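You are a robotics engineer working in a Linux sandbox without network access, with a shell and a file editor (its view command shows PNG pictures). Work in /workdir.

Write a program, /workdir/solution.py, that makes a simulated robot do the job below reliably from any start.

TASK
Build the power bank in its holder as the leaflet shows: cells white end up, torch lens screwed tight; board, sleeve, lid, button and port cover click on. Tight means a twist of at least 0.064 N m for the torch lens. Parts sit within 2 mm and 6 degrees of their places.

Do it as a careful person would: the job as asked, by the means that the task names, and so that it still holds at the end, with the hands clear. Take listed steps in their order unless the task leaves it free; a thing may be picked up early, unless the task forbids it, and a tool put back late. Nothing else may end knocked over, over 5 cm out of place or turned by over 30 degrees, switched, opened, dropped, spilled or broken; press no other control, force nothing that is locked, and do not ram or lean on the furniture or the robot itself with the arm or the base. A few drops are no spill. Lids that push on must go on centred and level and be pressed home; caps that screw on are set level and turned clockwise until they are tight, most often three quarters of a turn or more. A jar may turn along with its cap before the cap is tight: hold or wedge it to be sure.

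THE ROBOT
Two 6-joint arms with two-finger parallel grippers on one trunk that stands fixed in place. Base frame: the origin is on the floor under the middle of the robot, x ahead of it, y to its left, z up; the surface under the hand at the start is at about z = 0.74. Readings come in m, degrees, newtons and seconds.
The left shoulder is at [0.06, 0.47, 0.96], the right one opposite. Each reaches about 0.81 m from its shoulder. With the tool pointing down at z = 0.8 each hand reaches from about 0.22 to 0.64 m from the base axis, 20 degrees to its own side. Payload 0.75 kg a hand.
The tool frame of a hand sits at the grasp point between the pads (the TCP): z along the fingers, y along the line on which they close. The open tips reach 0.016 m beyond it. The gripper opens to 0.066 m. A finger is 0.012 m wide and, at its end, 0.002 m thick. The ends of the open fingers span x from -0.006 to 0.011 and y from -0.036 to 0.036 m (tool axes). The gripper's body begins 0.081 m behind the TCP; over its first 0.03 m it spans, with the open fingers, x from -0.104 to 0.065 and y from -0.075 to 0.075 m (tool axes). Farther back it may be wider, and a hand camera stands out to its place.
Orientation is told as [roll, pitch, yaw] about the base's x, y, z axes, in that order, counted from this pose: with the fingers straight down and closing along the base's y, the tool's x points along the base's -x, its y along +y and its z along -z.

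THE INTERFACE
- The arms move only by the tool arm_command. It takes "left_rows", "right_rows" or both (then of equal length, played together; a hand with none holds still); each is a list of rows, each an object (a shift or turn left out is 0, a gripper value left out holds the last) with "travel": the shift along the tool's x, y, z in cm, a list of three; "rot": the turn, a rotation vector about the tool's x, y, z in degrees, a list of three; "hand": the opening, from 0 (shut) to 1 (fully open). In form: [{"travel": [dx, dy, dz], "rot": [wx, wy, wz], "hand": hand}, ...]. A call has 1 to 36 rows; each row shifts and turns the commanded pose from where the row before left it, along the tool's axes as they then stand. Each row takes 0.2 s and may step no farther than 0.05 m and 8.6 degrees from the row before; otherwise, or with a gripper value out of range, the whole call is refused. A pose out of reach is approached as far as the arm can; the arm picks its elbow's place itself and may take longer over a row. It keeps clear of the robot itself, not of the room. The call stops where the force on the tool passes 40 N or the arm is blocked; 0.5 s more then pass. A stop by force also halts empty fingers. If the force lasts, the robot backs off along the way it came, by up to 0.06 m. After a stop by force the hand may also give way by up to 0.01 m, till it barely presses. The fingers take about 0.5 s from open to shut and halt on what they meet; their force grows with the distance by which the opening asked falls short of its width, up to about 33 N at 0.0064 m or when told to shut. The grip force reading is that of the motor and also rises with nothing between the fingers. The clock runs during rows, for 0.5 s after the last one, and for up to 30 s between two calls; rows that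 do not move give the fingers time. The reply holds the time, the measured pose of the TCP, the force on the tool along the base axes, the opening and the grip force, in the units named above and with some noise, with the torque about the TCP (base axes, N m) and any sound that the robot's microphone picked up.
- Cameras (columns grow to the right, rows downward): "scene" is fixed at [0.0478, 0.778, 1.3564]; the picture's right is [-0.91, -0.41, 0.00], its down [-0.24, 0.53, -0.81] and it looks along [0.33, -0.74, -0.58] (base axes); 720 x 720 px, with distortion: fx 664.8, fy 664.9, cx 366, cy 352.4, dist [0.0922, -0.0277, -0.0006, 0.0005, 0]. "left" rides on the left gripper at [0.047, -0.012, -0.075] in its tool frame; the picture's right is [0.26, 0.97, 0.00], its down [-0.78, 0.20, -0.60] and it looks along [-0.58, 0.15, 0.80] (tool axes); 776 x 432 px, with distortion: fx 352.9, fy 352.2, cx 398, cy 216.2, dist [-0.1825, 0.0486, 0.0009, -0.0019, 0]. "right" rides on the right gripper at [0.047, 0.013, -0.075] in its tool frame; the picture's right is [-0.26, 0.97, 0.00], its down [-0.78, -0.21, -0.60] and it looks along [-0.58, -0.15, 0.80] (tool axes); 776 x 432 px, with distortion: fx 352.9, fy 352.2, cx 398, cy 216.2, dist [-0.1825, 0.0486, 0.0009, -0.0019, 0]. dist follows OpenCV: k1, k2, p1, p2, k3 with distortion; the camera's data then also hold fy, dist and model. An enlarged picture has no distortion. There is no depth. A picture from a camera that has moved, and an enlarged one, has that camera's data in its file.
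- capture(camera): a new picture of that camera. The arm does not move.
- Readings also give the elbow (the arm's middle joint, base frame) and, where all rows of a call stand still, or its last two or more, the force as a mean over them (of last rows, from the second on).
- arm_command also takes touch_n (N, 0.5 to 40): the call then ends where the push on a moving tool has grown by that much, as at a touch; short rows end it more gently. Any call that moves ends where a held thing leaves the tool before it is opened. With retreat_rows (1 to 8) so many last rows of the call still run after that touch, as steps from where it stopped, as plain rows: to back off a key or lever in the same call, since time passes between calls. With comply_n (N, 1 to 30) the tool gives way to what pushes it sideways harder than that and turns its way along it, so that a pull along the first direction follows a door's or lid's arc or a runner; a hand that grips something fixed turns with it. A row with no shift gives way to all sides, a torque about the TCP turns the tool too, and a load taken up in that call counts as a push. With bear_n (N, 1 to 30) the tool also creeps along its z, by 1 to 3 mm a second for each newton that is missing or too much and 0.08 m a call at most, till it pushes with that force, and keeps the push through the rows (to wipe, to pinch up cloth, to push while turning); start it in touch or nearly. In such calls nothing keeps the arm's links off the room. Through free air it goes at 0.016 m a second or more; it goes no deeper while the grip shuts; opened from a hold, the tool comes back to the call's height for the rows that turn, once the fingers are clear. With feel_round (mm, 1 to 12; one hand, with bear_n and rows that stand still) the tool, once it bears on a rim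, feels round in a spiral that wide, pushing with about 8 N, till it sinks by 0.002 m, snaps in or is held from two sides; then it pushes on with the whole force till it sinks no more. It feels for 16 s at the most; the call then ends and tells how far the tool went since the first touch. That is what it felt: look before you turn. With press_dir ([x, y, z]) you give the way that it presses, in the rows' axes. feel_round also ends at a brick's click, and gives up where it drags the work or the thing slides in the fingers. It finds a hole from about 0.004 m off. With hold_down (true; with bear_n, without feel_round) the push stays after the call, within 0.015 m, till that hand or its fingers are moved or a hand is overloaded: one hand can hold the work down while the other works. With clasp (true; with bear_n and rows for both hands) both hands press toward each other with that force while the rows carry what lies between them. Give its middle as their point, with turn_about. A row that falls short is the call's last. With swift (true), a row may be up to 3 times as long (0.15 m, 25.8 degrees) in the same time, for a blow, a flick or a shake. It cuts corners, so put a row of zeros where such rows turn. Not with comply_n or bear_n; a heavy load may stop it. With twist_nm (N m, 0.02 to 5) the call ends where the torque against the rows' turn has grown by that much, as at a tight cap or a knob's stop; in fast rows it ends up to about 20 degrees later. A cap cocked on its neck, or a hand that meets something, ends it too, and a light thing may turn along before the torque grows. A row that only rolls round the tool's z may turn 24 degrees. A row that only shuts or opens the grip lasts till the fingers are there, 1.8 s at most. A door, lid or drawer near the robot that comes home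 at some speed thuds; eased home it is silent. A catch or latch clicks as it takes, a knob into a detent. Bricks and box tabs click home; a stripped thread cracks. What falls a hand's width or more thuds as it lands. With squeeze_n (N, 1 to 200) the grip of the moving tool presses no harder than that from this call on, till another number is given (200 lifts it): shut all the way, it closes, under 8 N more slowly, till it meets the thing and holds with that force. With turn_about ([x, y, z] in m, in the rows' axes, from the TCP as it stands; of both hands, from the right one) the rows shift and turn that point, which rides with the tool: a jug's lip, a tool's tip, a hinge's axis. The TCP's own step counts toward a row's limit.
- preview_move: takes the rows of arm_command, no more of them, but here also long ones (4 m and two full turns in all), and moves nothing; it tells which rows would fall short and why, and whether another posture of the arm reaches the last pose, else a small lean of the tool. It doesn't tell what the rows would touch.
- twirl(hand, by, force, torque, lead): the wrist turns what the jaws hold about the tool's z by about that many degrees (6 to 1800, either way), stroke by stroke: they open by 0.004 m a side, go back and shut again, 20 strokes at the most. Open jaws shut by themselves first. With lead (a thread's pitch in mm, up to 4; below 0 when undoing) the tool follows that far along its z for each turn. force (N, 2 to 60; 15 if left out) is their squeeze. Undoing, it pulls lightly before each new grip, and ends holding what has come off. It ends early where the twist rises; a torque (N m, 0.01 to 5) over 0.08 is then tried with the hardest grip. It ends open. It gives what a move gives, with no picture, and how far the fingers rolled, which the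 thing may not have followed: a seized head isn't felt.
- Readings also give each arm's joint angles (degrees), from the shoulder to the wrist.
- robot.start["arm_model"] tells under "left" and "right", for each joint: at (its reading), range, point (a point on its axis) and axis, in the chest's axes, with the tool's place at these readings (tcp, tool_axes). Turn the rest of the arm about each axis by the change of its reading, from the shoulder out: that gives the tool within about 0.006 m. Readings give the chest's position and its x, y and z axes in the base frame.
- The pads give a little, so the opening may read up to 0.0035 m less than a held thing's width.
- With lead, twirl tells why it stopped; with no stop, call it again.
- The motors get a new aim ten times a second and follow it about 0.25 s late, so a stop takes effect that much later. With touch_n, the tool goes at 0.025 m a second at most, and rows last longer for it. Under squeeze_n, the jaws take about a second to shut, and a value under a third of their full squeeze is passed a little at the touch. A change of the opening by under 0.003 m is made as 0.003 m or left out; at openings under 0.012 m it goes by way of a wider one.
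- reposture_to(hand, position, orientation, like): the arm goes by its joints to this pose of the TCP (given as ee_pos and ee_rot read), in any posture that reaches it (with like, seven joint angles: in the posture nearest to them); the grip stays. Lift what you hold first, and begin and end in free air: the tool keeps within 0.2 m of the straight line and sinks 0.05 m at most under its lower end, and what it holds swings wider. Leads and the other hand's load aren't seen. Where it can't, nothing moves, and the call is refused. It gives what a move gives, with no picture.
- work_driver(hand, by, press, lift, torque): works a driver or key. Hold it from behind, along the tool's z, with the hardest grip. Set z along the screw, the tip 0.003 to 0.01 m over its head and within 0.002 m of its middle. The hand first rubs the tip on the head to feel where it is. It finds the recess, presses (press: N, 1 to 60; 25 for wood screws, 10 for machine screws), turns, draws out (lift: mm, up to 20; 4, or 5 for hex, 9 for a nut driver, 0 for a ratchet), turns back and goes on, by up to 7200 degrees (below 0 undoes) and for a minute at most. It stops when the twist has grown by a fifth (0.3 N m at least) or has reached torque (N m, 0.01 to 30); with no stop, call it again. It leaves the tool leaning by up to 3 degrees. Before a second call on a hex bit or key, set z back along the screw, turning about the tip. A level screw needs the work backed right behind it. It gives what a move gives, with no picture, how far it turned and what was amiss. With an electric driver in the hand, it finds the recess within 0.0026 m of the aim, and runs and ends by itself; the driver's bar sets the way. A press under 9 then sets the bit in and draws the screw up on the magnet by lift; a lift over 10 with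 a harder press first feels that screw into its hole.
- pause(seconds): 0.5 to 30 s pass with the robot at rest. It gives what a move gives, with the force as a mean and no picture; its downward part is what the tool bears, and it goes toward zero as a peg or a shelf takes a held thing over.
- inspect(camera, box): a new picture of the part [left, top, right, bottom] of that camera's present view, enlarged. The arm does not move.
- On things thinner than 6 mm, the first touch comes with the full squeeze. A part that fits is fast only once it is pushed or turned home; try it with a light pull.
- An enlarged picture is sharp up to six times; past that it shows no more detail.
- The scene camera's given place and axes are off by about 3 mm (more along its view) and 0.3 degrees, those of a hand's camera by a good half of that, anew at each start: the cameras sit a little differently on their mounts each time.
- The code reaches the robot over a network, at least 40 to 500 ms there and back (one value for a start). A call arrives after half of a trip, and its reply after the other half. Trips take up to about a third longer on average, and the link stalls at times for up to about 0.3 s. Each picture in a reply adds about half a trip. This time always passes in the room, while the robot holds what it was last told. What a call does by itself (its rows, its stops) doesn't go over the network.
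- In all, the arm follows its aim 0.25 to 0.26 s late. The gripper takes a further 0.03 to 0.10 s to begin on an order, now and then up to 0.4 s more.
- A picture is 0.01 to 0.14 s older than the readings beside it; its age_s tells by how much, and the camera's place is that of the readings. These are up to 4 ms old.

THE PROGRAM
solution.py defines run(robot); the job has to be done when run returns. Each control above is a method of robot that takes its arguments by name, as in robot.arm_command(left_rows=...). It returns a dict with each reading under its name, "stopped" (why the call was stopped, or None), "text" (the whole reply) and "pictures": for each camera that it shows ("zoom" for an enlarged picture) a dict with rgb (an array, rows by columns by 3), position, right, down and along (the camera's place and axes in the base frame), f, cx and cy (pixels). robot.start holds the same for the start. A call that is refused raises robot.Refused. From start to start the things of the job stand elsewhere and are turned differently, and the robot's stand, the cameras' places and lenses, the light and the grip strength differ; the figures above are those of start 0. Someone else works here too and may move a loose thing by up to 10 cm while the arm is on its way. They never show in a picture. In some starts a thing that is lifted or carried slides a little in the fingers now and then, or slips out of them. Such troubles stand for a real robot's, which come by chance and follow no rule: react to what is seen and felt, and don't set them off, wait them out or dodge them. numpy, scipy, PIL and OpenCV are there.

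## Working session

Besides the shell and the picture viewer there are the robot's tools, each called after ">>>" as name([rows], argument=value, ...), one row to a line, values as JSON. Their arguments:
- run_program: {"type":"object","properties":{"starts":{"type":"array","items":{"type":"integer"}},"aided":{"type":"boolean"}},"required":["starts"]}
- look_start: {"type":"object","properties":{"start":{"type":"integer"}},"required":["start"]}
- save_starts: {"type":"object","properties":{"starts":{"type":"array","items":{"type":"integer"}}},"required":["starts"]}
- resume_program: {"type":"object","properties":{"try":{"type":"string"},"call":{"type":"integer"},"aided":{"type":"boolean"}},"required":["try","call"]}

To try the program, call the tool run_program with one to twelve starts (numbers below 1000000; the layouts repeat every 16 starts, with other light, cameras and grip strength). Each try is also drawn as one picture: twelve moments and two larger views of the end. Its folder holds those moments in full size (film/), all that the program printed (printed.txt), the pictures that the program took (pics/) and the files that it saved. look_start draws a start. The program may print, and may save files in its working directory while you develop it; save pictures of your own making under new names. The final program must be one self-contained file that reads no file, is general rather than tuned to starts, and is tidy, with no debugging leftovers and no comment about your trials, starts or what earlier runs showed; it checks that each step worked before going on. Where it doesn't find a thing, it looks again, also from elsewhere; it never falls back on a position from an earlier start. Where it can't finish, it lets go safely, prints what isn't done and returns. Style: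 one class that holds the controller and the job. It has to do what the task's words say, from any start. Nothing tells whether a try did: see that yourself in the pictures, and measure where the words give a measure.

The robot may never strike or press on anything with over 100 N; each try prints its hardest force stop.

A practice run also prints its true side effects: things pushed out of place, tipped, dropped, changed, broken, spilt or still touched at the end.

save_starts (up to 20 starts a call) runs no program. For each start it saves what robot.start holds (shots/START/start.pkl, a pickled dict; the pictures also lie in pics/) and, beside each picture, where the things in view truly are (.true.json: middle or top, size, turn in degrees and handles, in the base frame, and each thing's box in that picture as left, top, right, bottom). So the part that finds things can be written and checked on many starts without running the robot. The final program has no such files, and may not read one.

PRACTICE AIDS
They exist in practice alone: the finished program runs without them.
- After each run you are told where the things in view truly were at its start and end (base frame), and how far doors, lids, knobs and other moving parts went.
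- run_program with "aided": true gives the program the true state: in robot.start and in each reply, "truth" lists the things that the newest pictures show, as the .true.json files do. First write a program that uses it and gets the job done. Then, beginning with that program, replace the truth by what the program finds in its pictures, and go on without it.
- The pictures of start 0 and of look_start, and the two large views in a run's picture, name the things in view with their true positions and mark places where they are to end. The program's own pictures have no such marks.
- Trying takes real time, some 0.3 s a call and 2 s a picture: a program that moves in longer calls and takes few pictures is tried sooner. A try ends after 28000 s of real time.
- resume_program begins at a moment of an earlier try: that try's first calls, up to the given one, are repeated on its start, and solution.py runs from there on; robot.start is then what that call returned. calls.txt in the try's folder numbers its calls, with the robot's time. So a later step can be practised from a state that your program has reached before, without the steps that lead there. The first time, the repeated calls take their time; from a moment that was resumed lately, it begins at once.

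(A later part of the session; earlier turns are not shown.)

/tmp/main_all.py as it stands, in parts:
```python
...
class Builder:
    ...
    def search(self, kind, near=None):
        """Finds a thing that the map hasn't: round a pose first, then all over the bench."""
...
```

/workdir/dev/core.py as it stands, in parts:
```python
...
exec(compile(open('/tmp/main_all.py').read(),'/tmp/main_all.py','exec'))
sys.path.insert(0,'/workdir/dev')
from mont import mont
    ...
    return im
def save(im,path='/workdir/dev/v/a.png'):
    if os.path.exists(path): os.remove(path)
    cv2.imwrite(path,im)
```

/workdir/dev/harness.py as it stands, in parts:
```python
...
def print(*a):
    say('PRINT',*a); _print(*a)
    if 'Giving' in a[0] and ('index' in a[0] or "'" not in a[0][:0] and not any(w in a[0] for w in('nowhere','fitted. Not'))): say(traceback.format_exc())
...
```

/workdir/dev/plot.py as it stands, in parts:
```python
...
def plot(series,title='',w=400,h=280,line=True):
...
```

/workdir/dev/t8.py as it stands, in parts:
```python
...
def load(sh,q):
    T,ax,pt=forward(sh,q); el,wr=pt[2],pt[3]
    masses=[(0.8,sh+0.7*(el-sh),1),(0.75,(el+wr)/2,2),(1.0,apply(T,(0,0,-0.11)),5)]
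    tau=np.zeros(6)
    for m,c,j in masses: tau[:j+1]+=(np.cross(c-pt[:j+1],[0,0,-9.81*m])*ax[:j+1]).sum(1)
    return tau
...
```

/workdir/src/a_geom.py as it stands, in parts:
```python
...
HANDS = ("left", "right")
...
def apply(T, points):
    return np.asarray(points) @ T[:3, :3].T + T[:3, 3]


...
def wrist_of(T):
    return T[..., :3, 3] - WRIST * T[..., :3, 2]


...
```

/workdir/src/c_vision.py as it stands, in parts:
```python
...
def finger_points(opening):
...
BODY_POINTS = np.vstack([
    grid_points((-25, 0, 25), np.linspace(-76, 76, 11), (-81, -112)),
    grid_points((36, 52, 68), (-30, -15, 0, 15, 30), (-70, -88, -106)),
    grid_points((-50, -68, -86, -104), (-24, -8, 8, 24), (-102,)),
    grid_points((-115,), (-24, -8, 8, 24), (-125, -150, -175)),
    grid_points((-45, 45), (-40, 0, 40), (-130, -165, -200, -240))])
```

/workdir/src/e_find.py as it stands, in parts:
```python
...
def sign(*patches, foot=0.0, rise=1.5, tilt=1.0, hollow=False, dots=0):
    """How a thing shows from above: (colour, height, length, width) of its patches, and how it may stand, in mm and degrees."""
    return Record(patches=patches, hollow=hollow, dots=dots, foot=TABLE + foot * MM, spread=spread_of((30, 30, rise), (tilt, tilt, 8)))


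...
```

```bash
cd /workdir; cat > dev/q1.py <<'E'
import sys,re; sys.path.insert(0,'/workdir/dev')
from core import *
import collections
P=sum([pickle.load(open(f,'rb')) for f in glob.glob('runs/029*/probe.pkl')],[])
c=collections.Counter(re.sub(r'-?\d+(\.\d+)?','N',p[4])[:230] for p in P)
for k,v in c.most_common(8): print(v,repr(k))
import matplotlib; matplotlib.use('Agg'); import matplotlib.pyplot as plt
fig,ax=plt.subplots(2,3,figsize=(18,12))
for name,sh,T,n,text in P:
    body=bool(re.search(r"row %d: [^;)]*body"%n,text)); other='row' in text and 'short' in text and not body
    w=wrist_of(T); col='r' if body else 'y' if other else 'g'; k=HANDS.index(name)
    pts=apply(T,np.vstack([BODY_POINTS,finger_points(0.066)])); m=pts[pts[:,0].argmin()]
    ax[k,0].plot(w[1],w[0],col+'.'); ax[k,1].plot(w[2],w[0],col+'.'); ax[k,2].plot(m[1],m[0],col+'.')
for a in ax.ravel(): a.grid()
plt.tight_layout(); plt.savefig('dev/v/a.png',dpi=80)
E
python3 dev/q1.py
```

```text
1121 'every row is in reach'
101 "left hand would fall short: row N (row N: the arm would meet the robot's body; short by N m and N degrees; no clear posture reaches the last pose from here)"
89 "right hand would fall short: row N (row N: the arm would meet the robot's body; short by N m and N degrees; no clear posture reaches the last pose from here; it does with the tool turned by [N, N, N] degrees about the base axes)"
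87 "right hand would fall short: row N (row N: the arm would meet the robot's body; short by N m and N degrees; no clear posture reaches the last pose from here)"
82 "left hand would fall short: row N (row N: the arm would meet the robot's body; short by N m and N degrees; no clear posture reaches the last pose from here; it does with the tool turned by [N, N, N] degrees about the base axes)"
20 'left hand would fall short: row N (row N: joint N at its end (N is at the shoulder); short by N m and N degrees; another posture of the arm reaches the last pose)'
20 'right hand would fall short: row N (row N: joint N at its end (N is at the shoulder); short by N m and N degrees; another posture of the arm reaches the last pose)'
6 'left hand would fall short: row N, N (row N: joint N at its end (N is at the shoulder); short by N m and N degrees; another posture of the arm reaches the last pose)'Traceback (most recent call last):
  File "/workdir/dev/q1.py", line 7, in <module>
    import matplotlib; matplotlib.use('Agg'); import matplotlib.pyplot as plt
    ^^^^^^^^^^^^^^^^^
ModuleNotFoundError: No module named 'matplotlib'
```

View /workdir/dev/v/a.png

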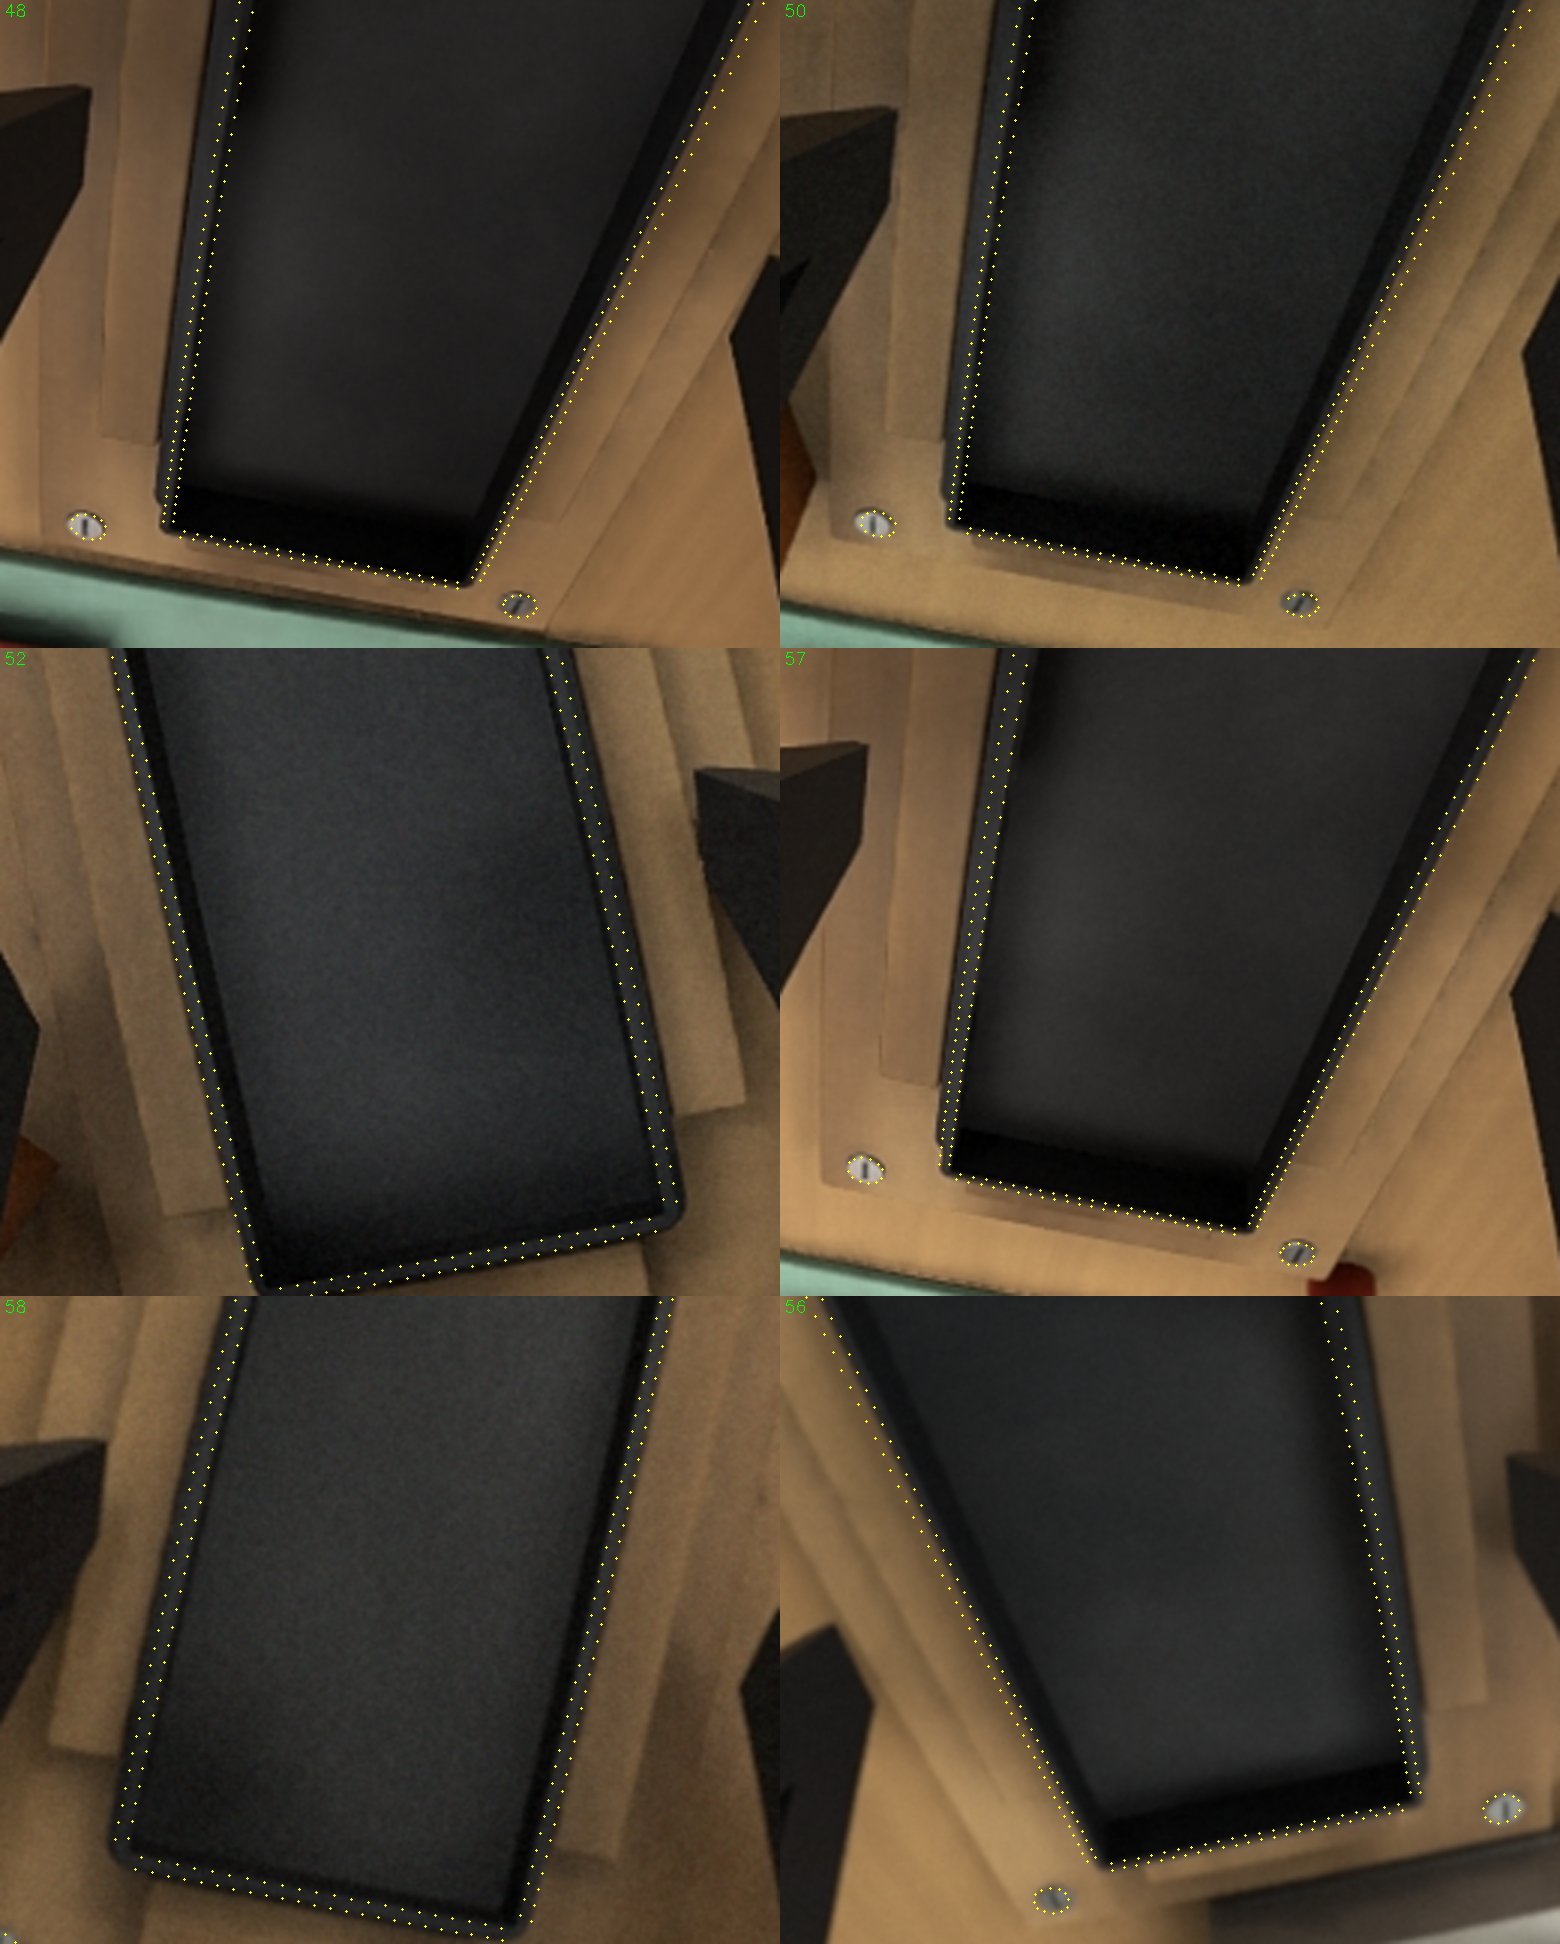

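```bash
cd /workdir; cat > dev/q1.py <<'E'
import sys,re; sys.path.insert(0,'/workdir/dev')
from core import *
P=sum([pickle.load(open(f,'rb')) for f in glob.glob('runs/029*/probe.pkl')],[])
R=[]
for name,sh,T,n,text in P:
    if 'short' in text and 'body' not in text: continue
    s=np.sign(sh[1]); pts=apply(T,np.vstack([BODY_POINTS,finger_points(0.066)]))*(1,s,1)
    R.append(Record(bad='body' in text,w=wrist_of(T)*(1,s,1),pts=pts,p=T[:3,3]*(1,s,1),T=T,sh=sh))
if __name__=='__main__':
  for key,f in (('wrist',lambda r:r.w),('minx',lambda r:r.pts[r.pts[:,0].argmin()])):
    print(key,'rows x, cols y (own side +) from -0.2 step .05')
    for x in np.arange(0.04,0.33,0.02):
        print('%.2f'%x,' '.join('%7s'%('%d/%d'%(sum(r.bad for r in c),len(c)) if c else '') for y in np.arange(-0.2,0.5,0.05) for c in [[r for r in R if x<=f(r)[0]<x+0.02 and y<=f(r)[1]<y+0.05]]))
  print('by tcp z',[(z,sum(r.bad for r in R if abs(r.p[2]-z)<0.01),sum(1 for r in R if abs(r.p[2]-z)<0.01)) for z in(0.745,0.8,0.88,0.97)])
E
python3 dev/q1.py
```

```text
wrist rows x, cols y (own side +) from -0.2 step .05
0.04                                                                                                                
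0.06                                                                                                                
0.08                                                                                                                
0.10             1/1     5/6     1/5     1/1     3/3     1/1     0/1     1/1     2/2     0/2                        
0.12             2/2     2/2     4/4     2/7     4/7     3/6     1/3     2/5     2/4     0/4     1/1     0/2        
0.14             1/2     4/7     4/7     2/4     7/7     5/6     6/8     3/8     2/5     3/7     2/4     0/1     1/2
0.16                    5/11    5/13     3/8     4/9     6/8     4/6     3/5    4/10     2/7     2/4     2/5     0/1
0.18                     5/7    5/13    4/11    6/17    4/10    8/12    4/12   10/16     1/3     2/8     2/4     1/2
0.20                     4/7    7/17    8/14    9/16    4/10    6/16    6/11    7/21     4/9     3/9    4/11     1/3
0.22                     4/7    5/14    5/22    6/19   10/20    8/20    5/11    4/10    2/10    5/11     3/7     0/1
0.24                     1/7    3/13    1/16    6/17    8/21    2/15    3/20    6/17    2/12    3/18     2/6     1/4
0.26                     0/4    3/15    4/16    0/19    1/16    0/15    3/21    2/14    1/16    2/14     1/8     0/4
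0.28                     0/7    2/22    1/24    0/23    1/22    1/25    2/20    1/23    2/21     0/5    0/11     0/8
0.30                     0/2    0/20    0/19    0/24    0/18    0/22    0/21    0/11    0/28    0/19    0/11    0/10
0.32                     0/1     0/6     0/4    0/13    0/11     0/9    0/14     0/6     0/7     1/6     0/5     0/2
minx rows x, cols y (own side +) from -0.2 step .05
0.04             1/2     0/2     4/5     4/6     2/3     1/3     2/5     2/5     1/3     1/3     2/4     0/1        
0.06             4/4     3/6     1/3     4/9     6/8     6/8     0/2     4/9     1/4     1/1     0/3     1/1     1/1
0.08             0/2     4/7    6/10     4/7     5/7     7/8     5/9     3/9    7/12     1/3     3/5     1/3     0/2
0.10             2/2     4/9   10/20   12/17    8/17    7/13    6/12    4/14    8/14    4/14     3/7     5/7     0/4
0.12             1/2     4/8    7/14    9/19    9/19    6/20    8/16   11/19    9/18    7/12    6/11     2/9     1/1
0.14             1/3     1/9    9/20    5/15    8/21   14/28    7/14    6/23    4/20    5/14    5/14     2/6     1/2
0.16             0/1     2/9    3/11    1/28    1/17    1/22    2/16    5/17    4/14    1/13    3/13    0/11     0/1
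0.18                     0/8    0/20    0/15    0/23    0/14    0/26    0/16    0/18    0/13    0/12     0/9     0/2
0.20                    0/11    0/16    0/15    0/21    0/24    0/18    0/11    0/21    0/15    0/14    0/12     0/6
0.22                     0/4     0/9    0/13    0/14    0/13    0/18     0/9     0/7    0/18     0/8     0/8     0/4
0.24                     0/1     0/6     0/9     0/7    0/10     0/9     0/6     0/9    0/13     0/3     0/4     0/4
0.26                                     0/1             0/2     0/2             0/2     0/2             0/1        
0.28                                                                                                                
0.30                                                                                                                
0.32                                                                                                                
by tcp z [(0.745, 236, 497), (0.8, 117, 324), (0.88, 7, 321), (0.97, 0, 339)]
```

```bash
cd /workdir; ls; wc -l src/*.py dev/shapes2.py dev/harness.py; cat mk.sh; cat src/a_geom.py src/b_shapes.py
```

```text
__pycache__
dev
mk.sh
old
pics
runs
shots
solution.py
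src
start0
   202 src/a_geom.py
   100 src/b_shapes.py
   279 src/c_vision.py
   140 src/d_parts.py
   151 src/e_find.py
   548 src/f_main.py
   558 src/g_job.py
    43 dev/shapes2.py
    98 dev/harness.py
  2119 total
#!/bin/bash
# usage: mk.sh dev/files...
cd /workdir; cat src/a_geom.py src/b_shapes.py dev/shapes2.py src/c_vision.py src/d_parts.py $(ls src/e_*.py 2>/dev/null) src/f_main.py src/g_job.py "$@" > solution.py; python3 -m py_compile solution.py
"""Builds the power bank in its holder, steering both arms by what their cameras see."""
from functools import cache
from types import SimpleNamespace as Record

import cv2
import numpy as np
from scipy.ndimage import map_coordinates, uniform_filter

MM = 0.001
DEG = np.pi / 180
HANDS = ("left", "right")
DOWN = np.diag([-1.0, 1.0, -1.0])
UP = np.array([0.0, 0.0, 1.0])


# ---------------------------------------------------------------- poses

def rotation(vector):
    return cv2.Rodrigues(np.asarray(vector, float))[0]


def rotation_vector(R):
    half = 0.5 * np.array([R[2, 1] - R[1, 2], R[0, 2] - R[2, 0], R[1, 0] - R[0, 1]])
    sine, cosine = np.linalg.norm(half), (np.trace(R) - 1) / 2
    if sine < 1e-6:
        return half if cosine > 0 else cv2.Rodrigues(np.ascontiguousarray(R))[0].ravel()
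    return half * np.arctan2(sine, cosine) / sine


def rot_x(a):
    c, s = np.cos(a), np.sin(a)
    return np.array([[1, 0, 0], [0, c, -s], [0, s, c]])


def rot_y(a):
    c, s = np.cos(a), np.sin(a)
    return np.array([[c, 0, s], [0, 1, 0], [-s, 0, c]])


def rot_z(a):
    c, s = np.cos(a), np.sin(a)
    return np.array([[c, -s, 0], [s, c, 0], [0, 0, 1]])


def pose(R=None, p=(0, 0, 0)):
    T = np.eye(4)
    if R is not None:
        T[:3, :3] = R
    T[:3, 3] = p
    return T


def flat_pose(x, y, z, yaw=0.0):
    return pose(rot_z(yaw), (x, y, z))


def inverse(T):
    return pose(T[:3, :3].T, -T[:3, :3].T @ T[:3, 3])


def apply(T, points):
    return np.asarray(points) @ T[:3, :3].T + T[:3, 3]


def shifted(T, by):
    return pose(T[:3, :3], T[:3, 3] + by)


def nudged(T, twist):
    """T shifted by twist[:3] and turned about its own origin by twist[3:], both in the outer axes."""
    return pose(rotation(twist[3:]) @ T[:3, :3], T[:3, 3] + twist[:3])


def difference(A, B):
    """The twist that nudges B to A."""
    return np.r_[A[:3, 3] - B[:3, 3], rotation_vector(A[:3, :3] @ B[:3, :3].T)]


def lever(origin, point):
    """Turns a twist about one point into the same motion told about another."""
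    L = np.eye(6)
    L[:3, 3:] = -skew(point - origin)
    return L


def turned_axes(T):
    """Turns a twist in T's axes into one in the outer axes."""
    return np.kron(np.eye(2), T[:3, :3])


def spread_of(shift, turn):
    """The covariance of a twist from its standard deviations in mm and degrees."""
    return np.diag(np.r_[np.broadcast_to(shift, 3) * MM, np.broadcast_to(turn, 3) * DEG] ** 2)


def yaw_of(T):
    return np.arctan2(T[1, 0], T[0, 0])


def tilt_of(T):
    return np.arccos(np.clip(T[2, 2], -1, 1))


def wrap(angle, period=2 * np.pi):
    return (angle + period / 2) % period - period / 2


def unit(v):
    v = np.asarray(v, float)
    return v / np.maximum(np.linalg.norm(v, axis=-1, keepdims=True), 1e-12)


def skew(v):
    return np.array([[0, -v[2], v[1]], [v[2], 0, -v[0]], [-v[1], v[0], 0]])


def orthonormal(R):
    u, _, vt = np.linalg.svd(R)
    return u @ vt


def between(A, B, step, turn):
    """Poses on the straight way from A to B, A left out."""
    d = difference(B, A)
    n = int(max(1, np.ceil(np.linalg.norm(d[:3]) / step), np.ceil(np.linalg.norm(d[3:]) / turn)))
    return [nudged(A, d * k / n) for k in range(1, n + 1)]


# ---------------------------------------------------------------- kinematics

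UPPER_ARM = np.array([0.05955, 0.0, 0.30])
FOREARM = 0.30
WRIST = 0.19974
LONGEST = 0.603
JOINT_LOW = np.array([-175, -104, 2, -175, -105, -175]) * DEG
JOINT_HIGH = np.array([175, 70, 178, 175, 126, 175]) * DEG


def forward(shoulder, q):
    """The tool's pose, and the axis of each joint with a point on it."""
    R1 = rot_z(q[0])
    R2 = R1 @ rot_y(q[1])
    R3 = R2 @ rot_y(q[2])
    R4 = R3 @ rot_z(q[3])
    R5 = R4 @ rot_y(q[4])
    elbow = shoulder + R2 @ UPPER_ARM
    wrist = elbow + FOREARM * R3[:, 2]
    axes = np.array([UP, R1[:, 1], R1[:, 1], R3[:, 2], R4[:, 1], R5[:, 2]])
    points = np.array([shoulder, shoulder, elbow, wrist, wrist, wrist])
    return pose(R5 @ rot_z(q[5]), wrist + WRIST * R5[:, 2]), axes, points


def jacobian(shoulder, q, at=None):
    """How a point that rides with the tool (the TCP if none is given) shifts and turns with each joint."""
    T, axes, points = forward(shoulder, q)
    return np.vstack([np.cross(axes, (T[:3, 3] if at is None else at) - points).T, axes.T])


def spare_reach(shoulder, wrist):
    """How much farther out the wrist could go at its height before the elbow is straight or the shoulder at its stop."""
    w = wrist - shoulder
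    out, _, up = rot_y(JOINT_HIGH[1] - 0.7 * DEG) @ UPPER_ARM
    straight = np.sqrt(np.maximum(LONGEST ** 2 - w[..., 2] ** 2, 0.01))
    stopped = out + np.sqrt(np.maximum(FOREARM ** 2 - np.minimum(w[..., 2] - up, 0) ** 2, 0))
    return np.minimum(straight, stopped) - np.hypot(w[..., 0], w[..., 1])


def wrist_of(T):
    return T[..., :3, 3] - WRIST * T[..., :3, 2]


def drawn_in(shoulder, T, spare=0.0):
    """T shifted level toward the shoulder till so much reach is to spare."""
    return shifted(T, unit((wrist_of(T) - shoulder) * (1, 1, 0)) * min(spare_reach(shoulder, wrist_of(T)) - spare, 0))


def joints_for(shoulder, T):
    """The elbow-up joint angles for a tool pose; for one out of reach, those of the stretched arm."""
    w = wrist_of(T) - shoulder
    upper, offset = np.linalg.norm(UPPER_ARM), np.arctan2(UPPER_ARM[0], UPPER_ARM[2])
    bend = np.arccos(np.clip((w @ w - upper ** 2 - FOREARM ** 2) / (2 * upper * FOREARM), -1, 1))
    lean = np.arctan2(np.hypot(w[0], w[1]), w[2]) - np.arctan2(FOREARM * np.sin(bend), upper + FOREARM * np.cos(bend))
    waist = np.arctan2(w[1], w[0])
    R = (rot_z(waist) @ rot_y(lean + bend)).T @ T[:3, :3]
    return np.array([waist, lean - offset, bend + offset, np.arctan2(R[1, 2], R[0, 2]),
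                     np.arccos(np.clip(R[2, 2], -1, 1)), np.arctan2(R[2, 1], -R[2, 0])])


def read_pose(reply, hand):
    roll, pitch, yaw = np.array(reply[hand + "_ee_rot"]) * DEG
    return pose(rot_z(yaw) @ rot_y(pitch) @ rot_x(roll) @ DOWN, reply[hand + "_ee_pos"])


def read_angles(T):
    """A tool's orientation as the robot tells it."""
    R = T[:3, :3] @ DOWN
    return (np.array([np.arctan2(R[2, 1], R[2, 2]), -np.arcsin(R[2, 0]), yaw_of(R)]) / DEG).tolist()


def camera_pose(picture):
    return pose(orthonormal(np.array([picture["right"], picture["down"], picture["along"]], float).T), picture["position"])


# ---------------------------------------------------------------- shapes
# A shape is a list of pieces, in mm, with its origin under its middle and x along its length.
# An edge carries a tint: weights of log R, G, B that give more on its inner side than on its outer,
# or just something else if the tint is EITHER.

BRIGHT, DARK = (0.33, 0.34, 0.33), (-0.33, -0.34, -0.33)
RED, UNRED = (1, -1, 0), (-1, 1, 0)
BLUE, UNBLUE = (-1, 0, 1), (1, 0, -1)
EITHER = (0.25, 0.5, 0.25)
GREEN, YELLOW, PALE, NAVY = (-1, 1, 0), (0.5, 0.5, -1), (0, 0, 1), (-0.8, -0.3, 0.4)


def oblong(length, width, corner=0.0, at=(0, 0), step=2.0):
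    """Points and outward normals along the straight sides of a rectangle."""
    points, normals = [], []
    for normal, offset, span in (((1, 0), length, width), ((-1, 0), length, width),
                                 ((0, 1), width, length), ((0, -1), width, length)):
        half = span / 2 - corner - 0.8
        along = np.linspace(-half, half, max(2, int(round(span / step - 0.1))))
        points.append(np.array(normal) * offset / 2 + np.outer(along, normal[::-1]) + at)
        normals.append(np.tile(normal, (len(along), 1)))
    return np.vstack(points), np.vstack(normals).astype(float)


def circles(diameter, places=((0, 0),), count=20, gap=0.0):
    """Points and outward normals round circles, leaving out what lies within gap of their x axis."""
    angle = (np.arange(count) + 0.5) * 2 * np.pi / count
    normals = np.c_[np.cos(angle), np.sin(angle)]
    normals = normals[np.abs(normals[:, 1]) >= gap]
    return np.vstack([normals * diameter / 2 + p for p in places]), np.tile(normals, (len(places), 1))


def raised(xy, z):
    return np.c_[xy, np.full(len(xy), float(z))]


def top_edge(loop, z, outline, crease=None):
    """The edge of a top face: outline where the side face is hidden, crease where it shows."""
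    side = raised(loop[1], 0)
    return Record(kind="edge", point=raised(loop[0], z) * MM, out=side, face=np.tile(UP, (len(side), 1)),
                  other=side, tints=(outline, crease))


def hole_edge(loop, z, near, far):
    """The edge of an opening in a top face: near where its wall is hidden, far where the wall shows."""
    edge = top_edge(loop, z, near, far)
    edge.other = -edge.out
    return edge


def marking(loop, z, tint):
    return top_edge(loop, z, tint, tint)


def foot_edge(loop, z, tint):
    side = raised(loop[1], 0)
    down = np.tile(-UP, (len(side), 1))
    return Record(kind="edge", point=raised(loop[0], z) * MM, out=down, face=side, other=down, tints=(tint, None))


def turned_in(loop):
    return loop[0], -loop[1]


def flanks(diameter, low, high, tint, places=((0, 0),), step=2.0):
    """The outline of upright cylinders, which depends on the view."""
    heights = np.linspace(low, high, max(2, int(round((high - low) / step - 0.1))))
    return Record(kind="flank", axis=np.array([(x, y, z) for x, y in places for z in heights]) * MM,
                  radius=diameter / 2 * MM, tints=(tint, None))


def corners(length, width, corner=0.0):
    return [(sx * (length / 2 - corner), sy * (width / 2 - corner)) for sx, sy in ((1, 1), (-1, 1), (-1, -1), (1, -1))]


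def prism(normals, offsets, low, high, at):
    normals = np.vstack([raised(normals, 0), UP, -UP])
    return Record(kind="solid", normals=normals, offsets=(np.r_[offsets, high, -low] + normals[:, :2] @ at) * MM)


def block(length, width, low, high, corner=0.0, at=(0, 0)):
    angle = np.arange(8) * np.pi / 4
    normals = np.c_[np.cos(angle), np.sin(angle)]
    return prism(normals, np.abs(normals) @ (length / 2 - corner, width / 2 - corner) + corner, low, high, at)


def walls(length, width, low, high, thick, corner=0.0):
    return ([block(length - corner, thick, low, high, at=(0, side * (width - thick) / 2)) for side in (1, -1)]
            + [block(thick, width - corner, low, high, at=(side * (length - thick) / 2, 0)) for side in (1, -1)])


def drum(diameter, low, high, at=(0, 0)):
    angle = np.arange(16) * np.pi / 8
    return prism(np.c_[np.cos(angle), np.sin(angle)], np.full(16, 0.49 * diameter), low, high, at)


def hole_places(pitch=21.0):
    return [(i * pitch, j * pitch) for j in (0.5, -0.5) for i in range(-2, 3)]
```

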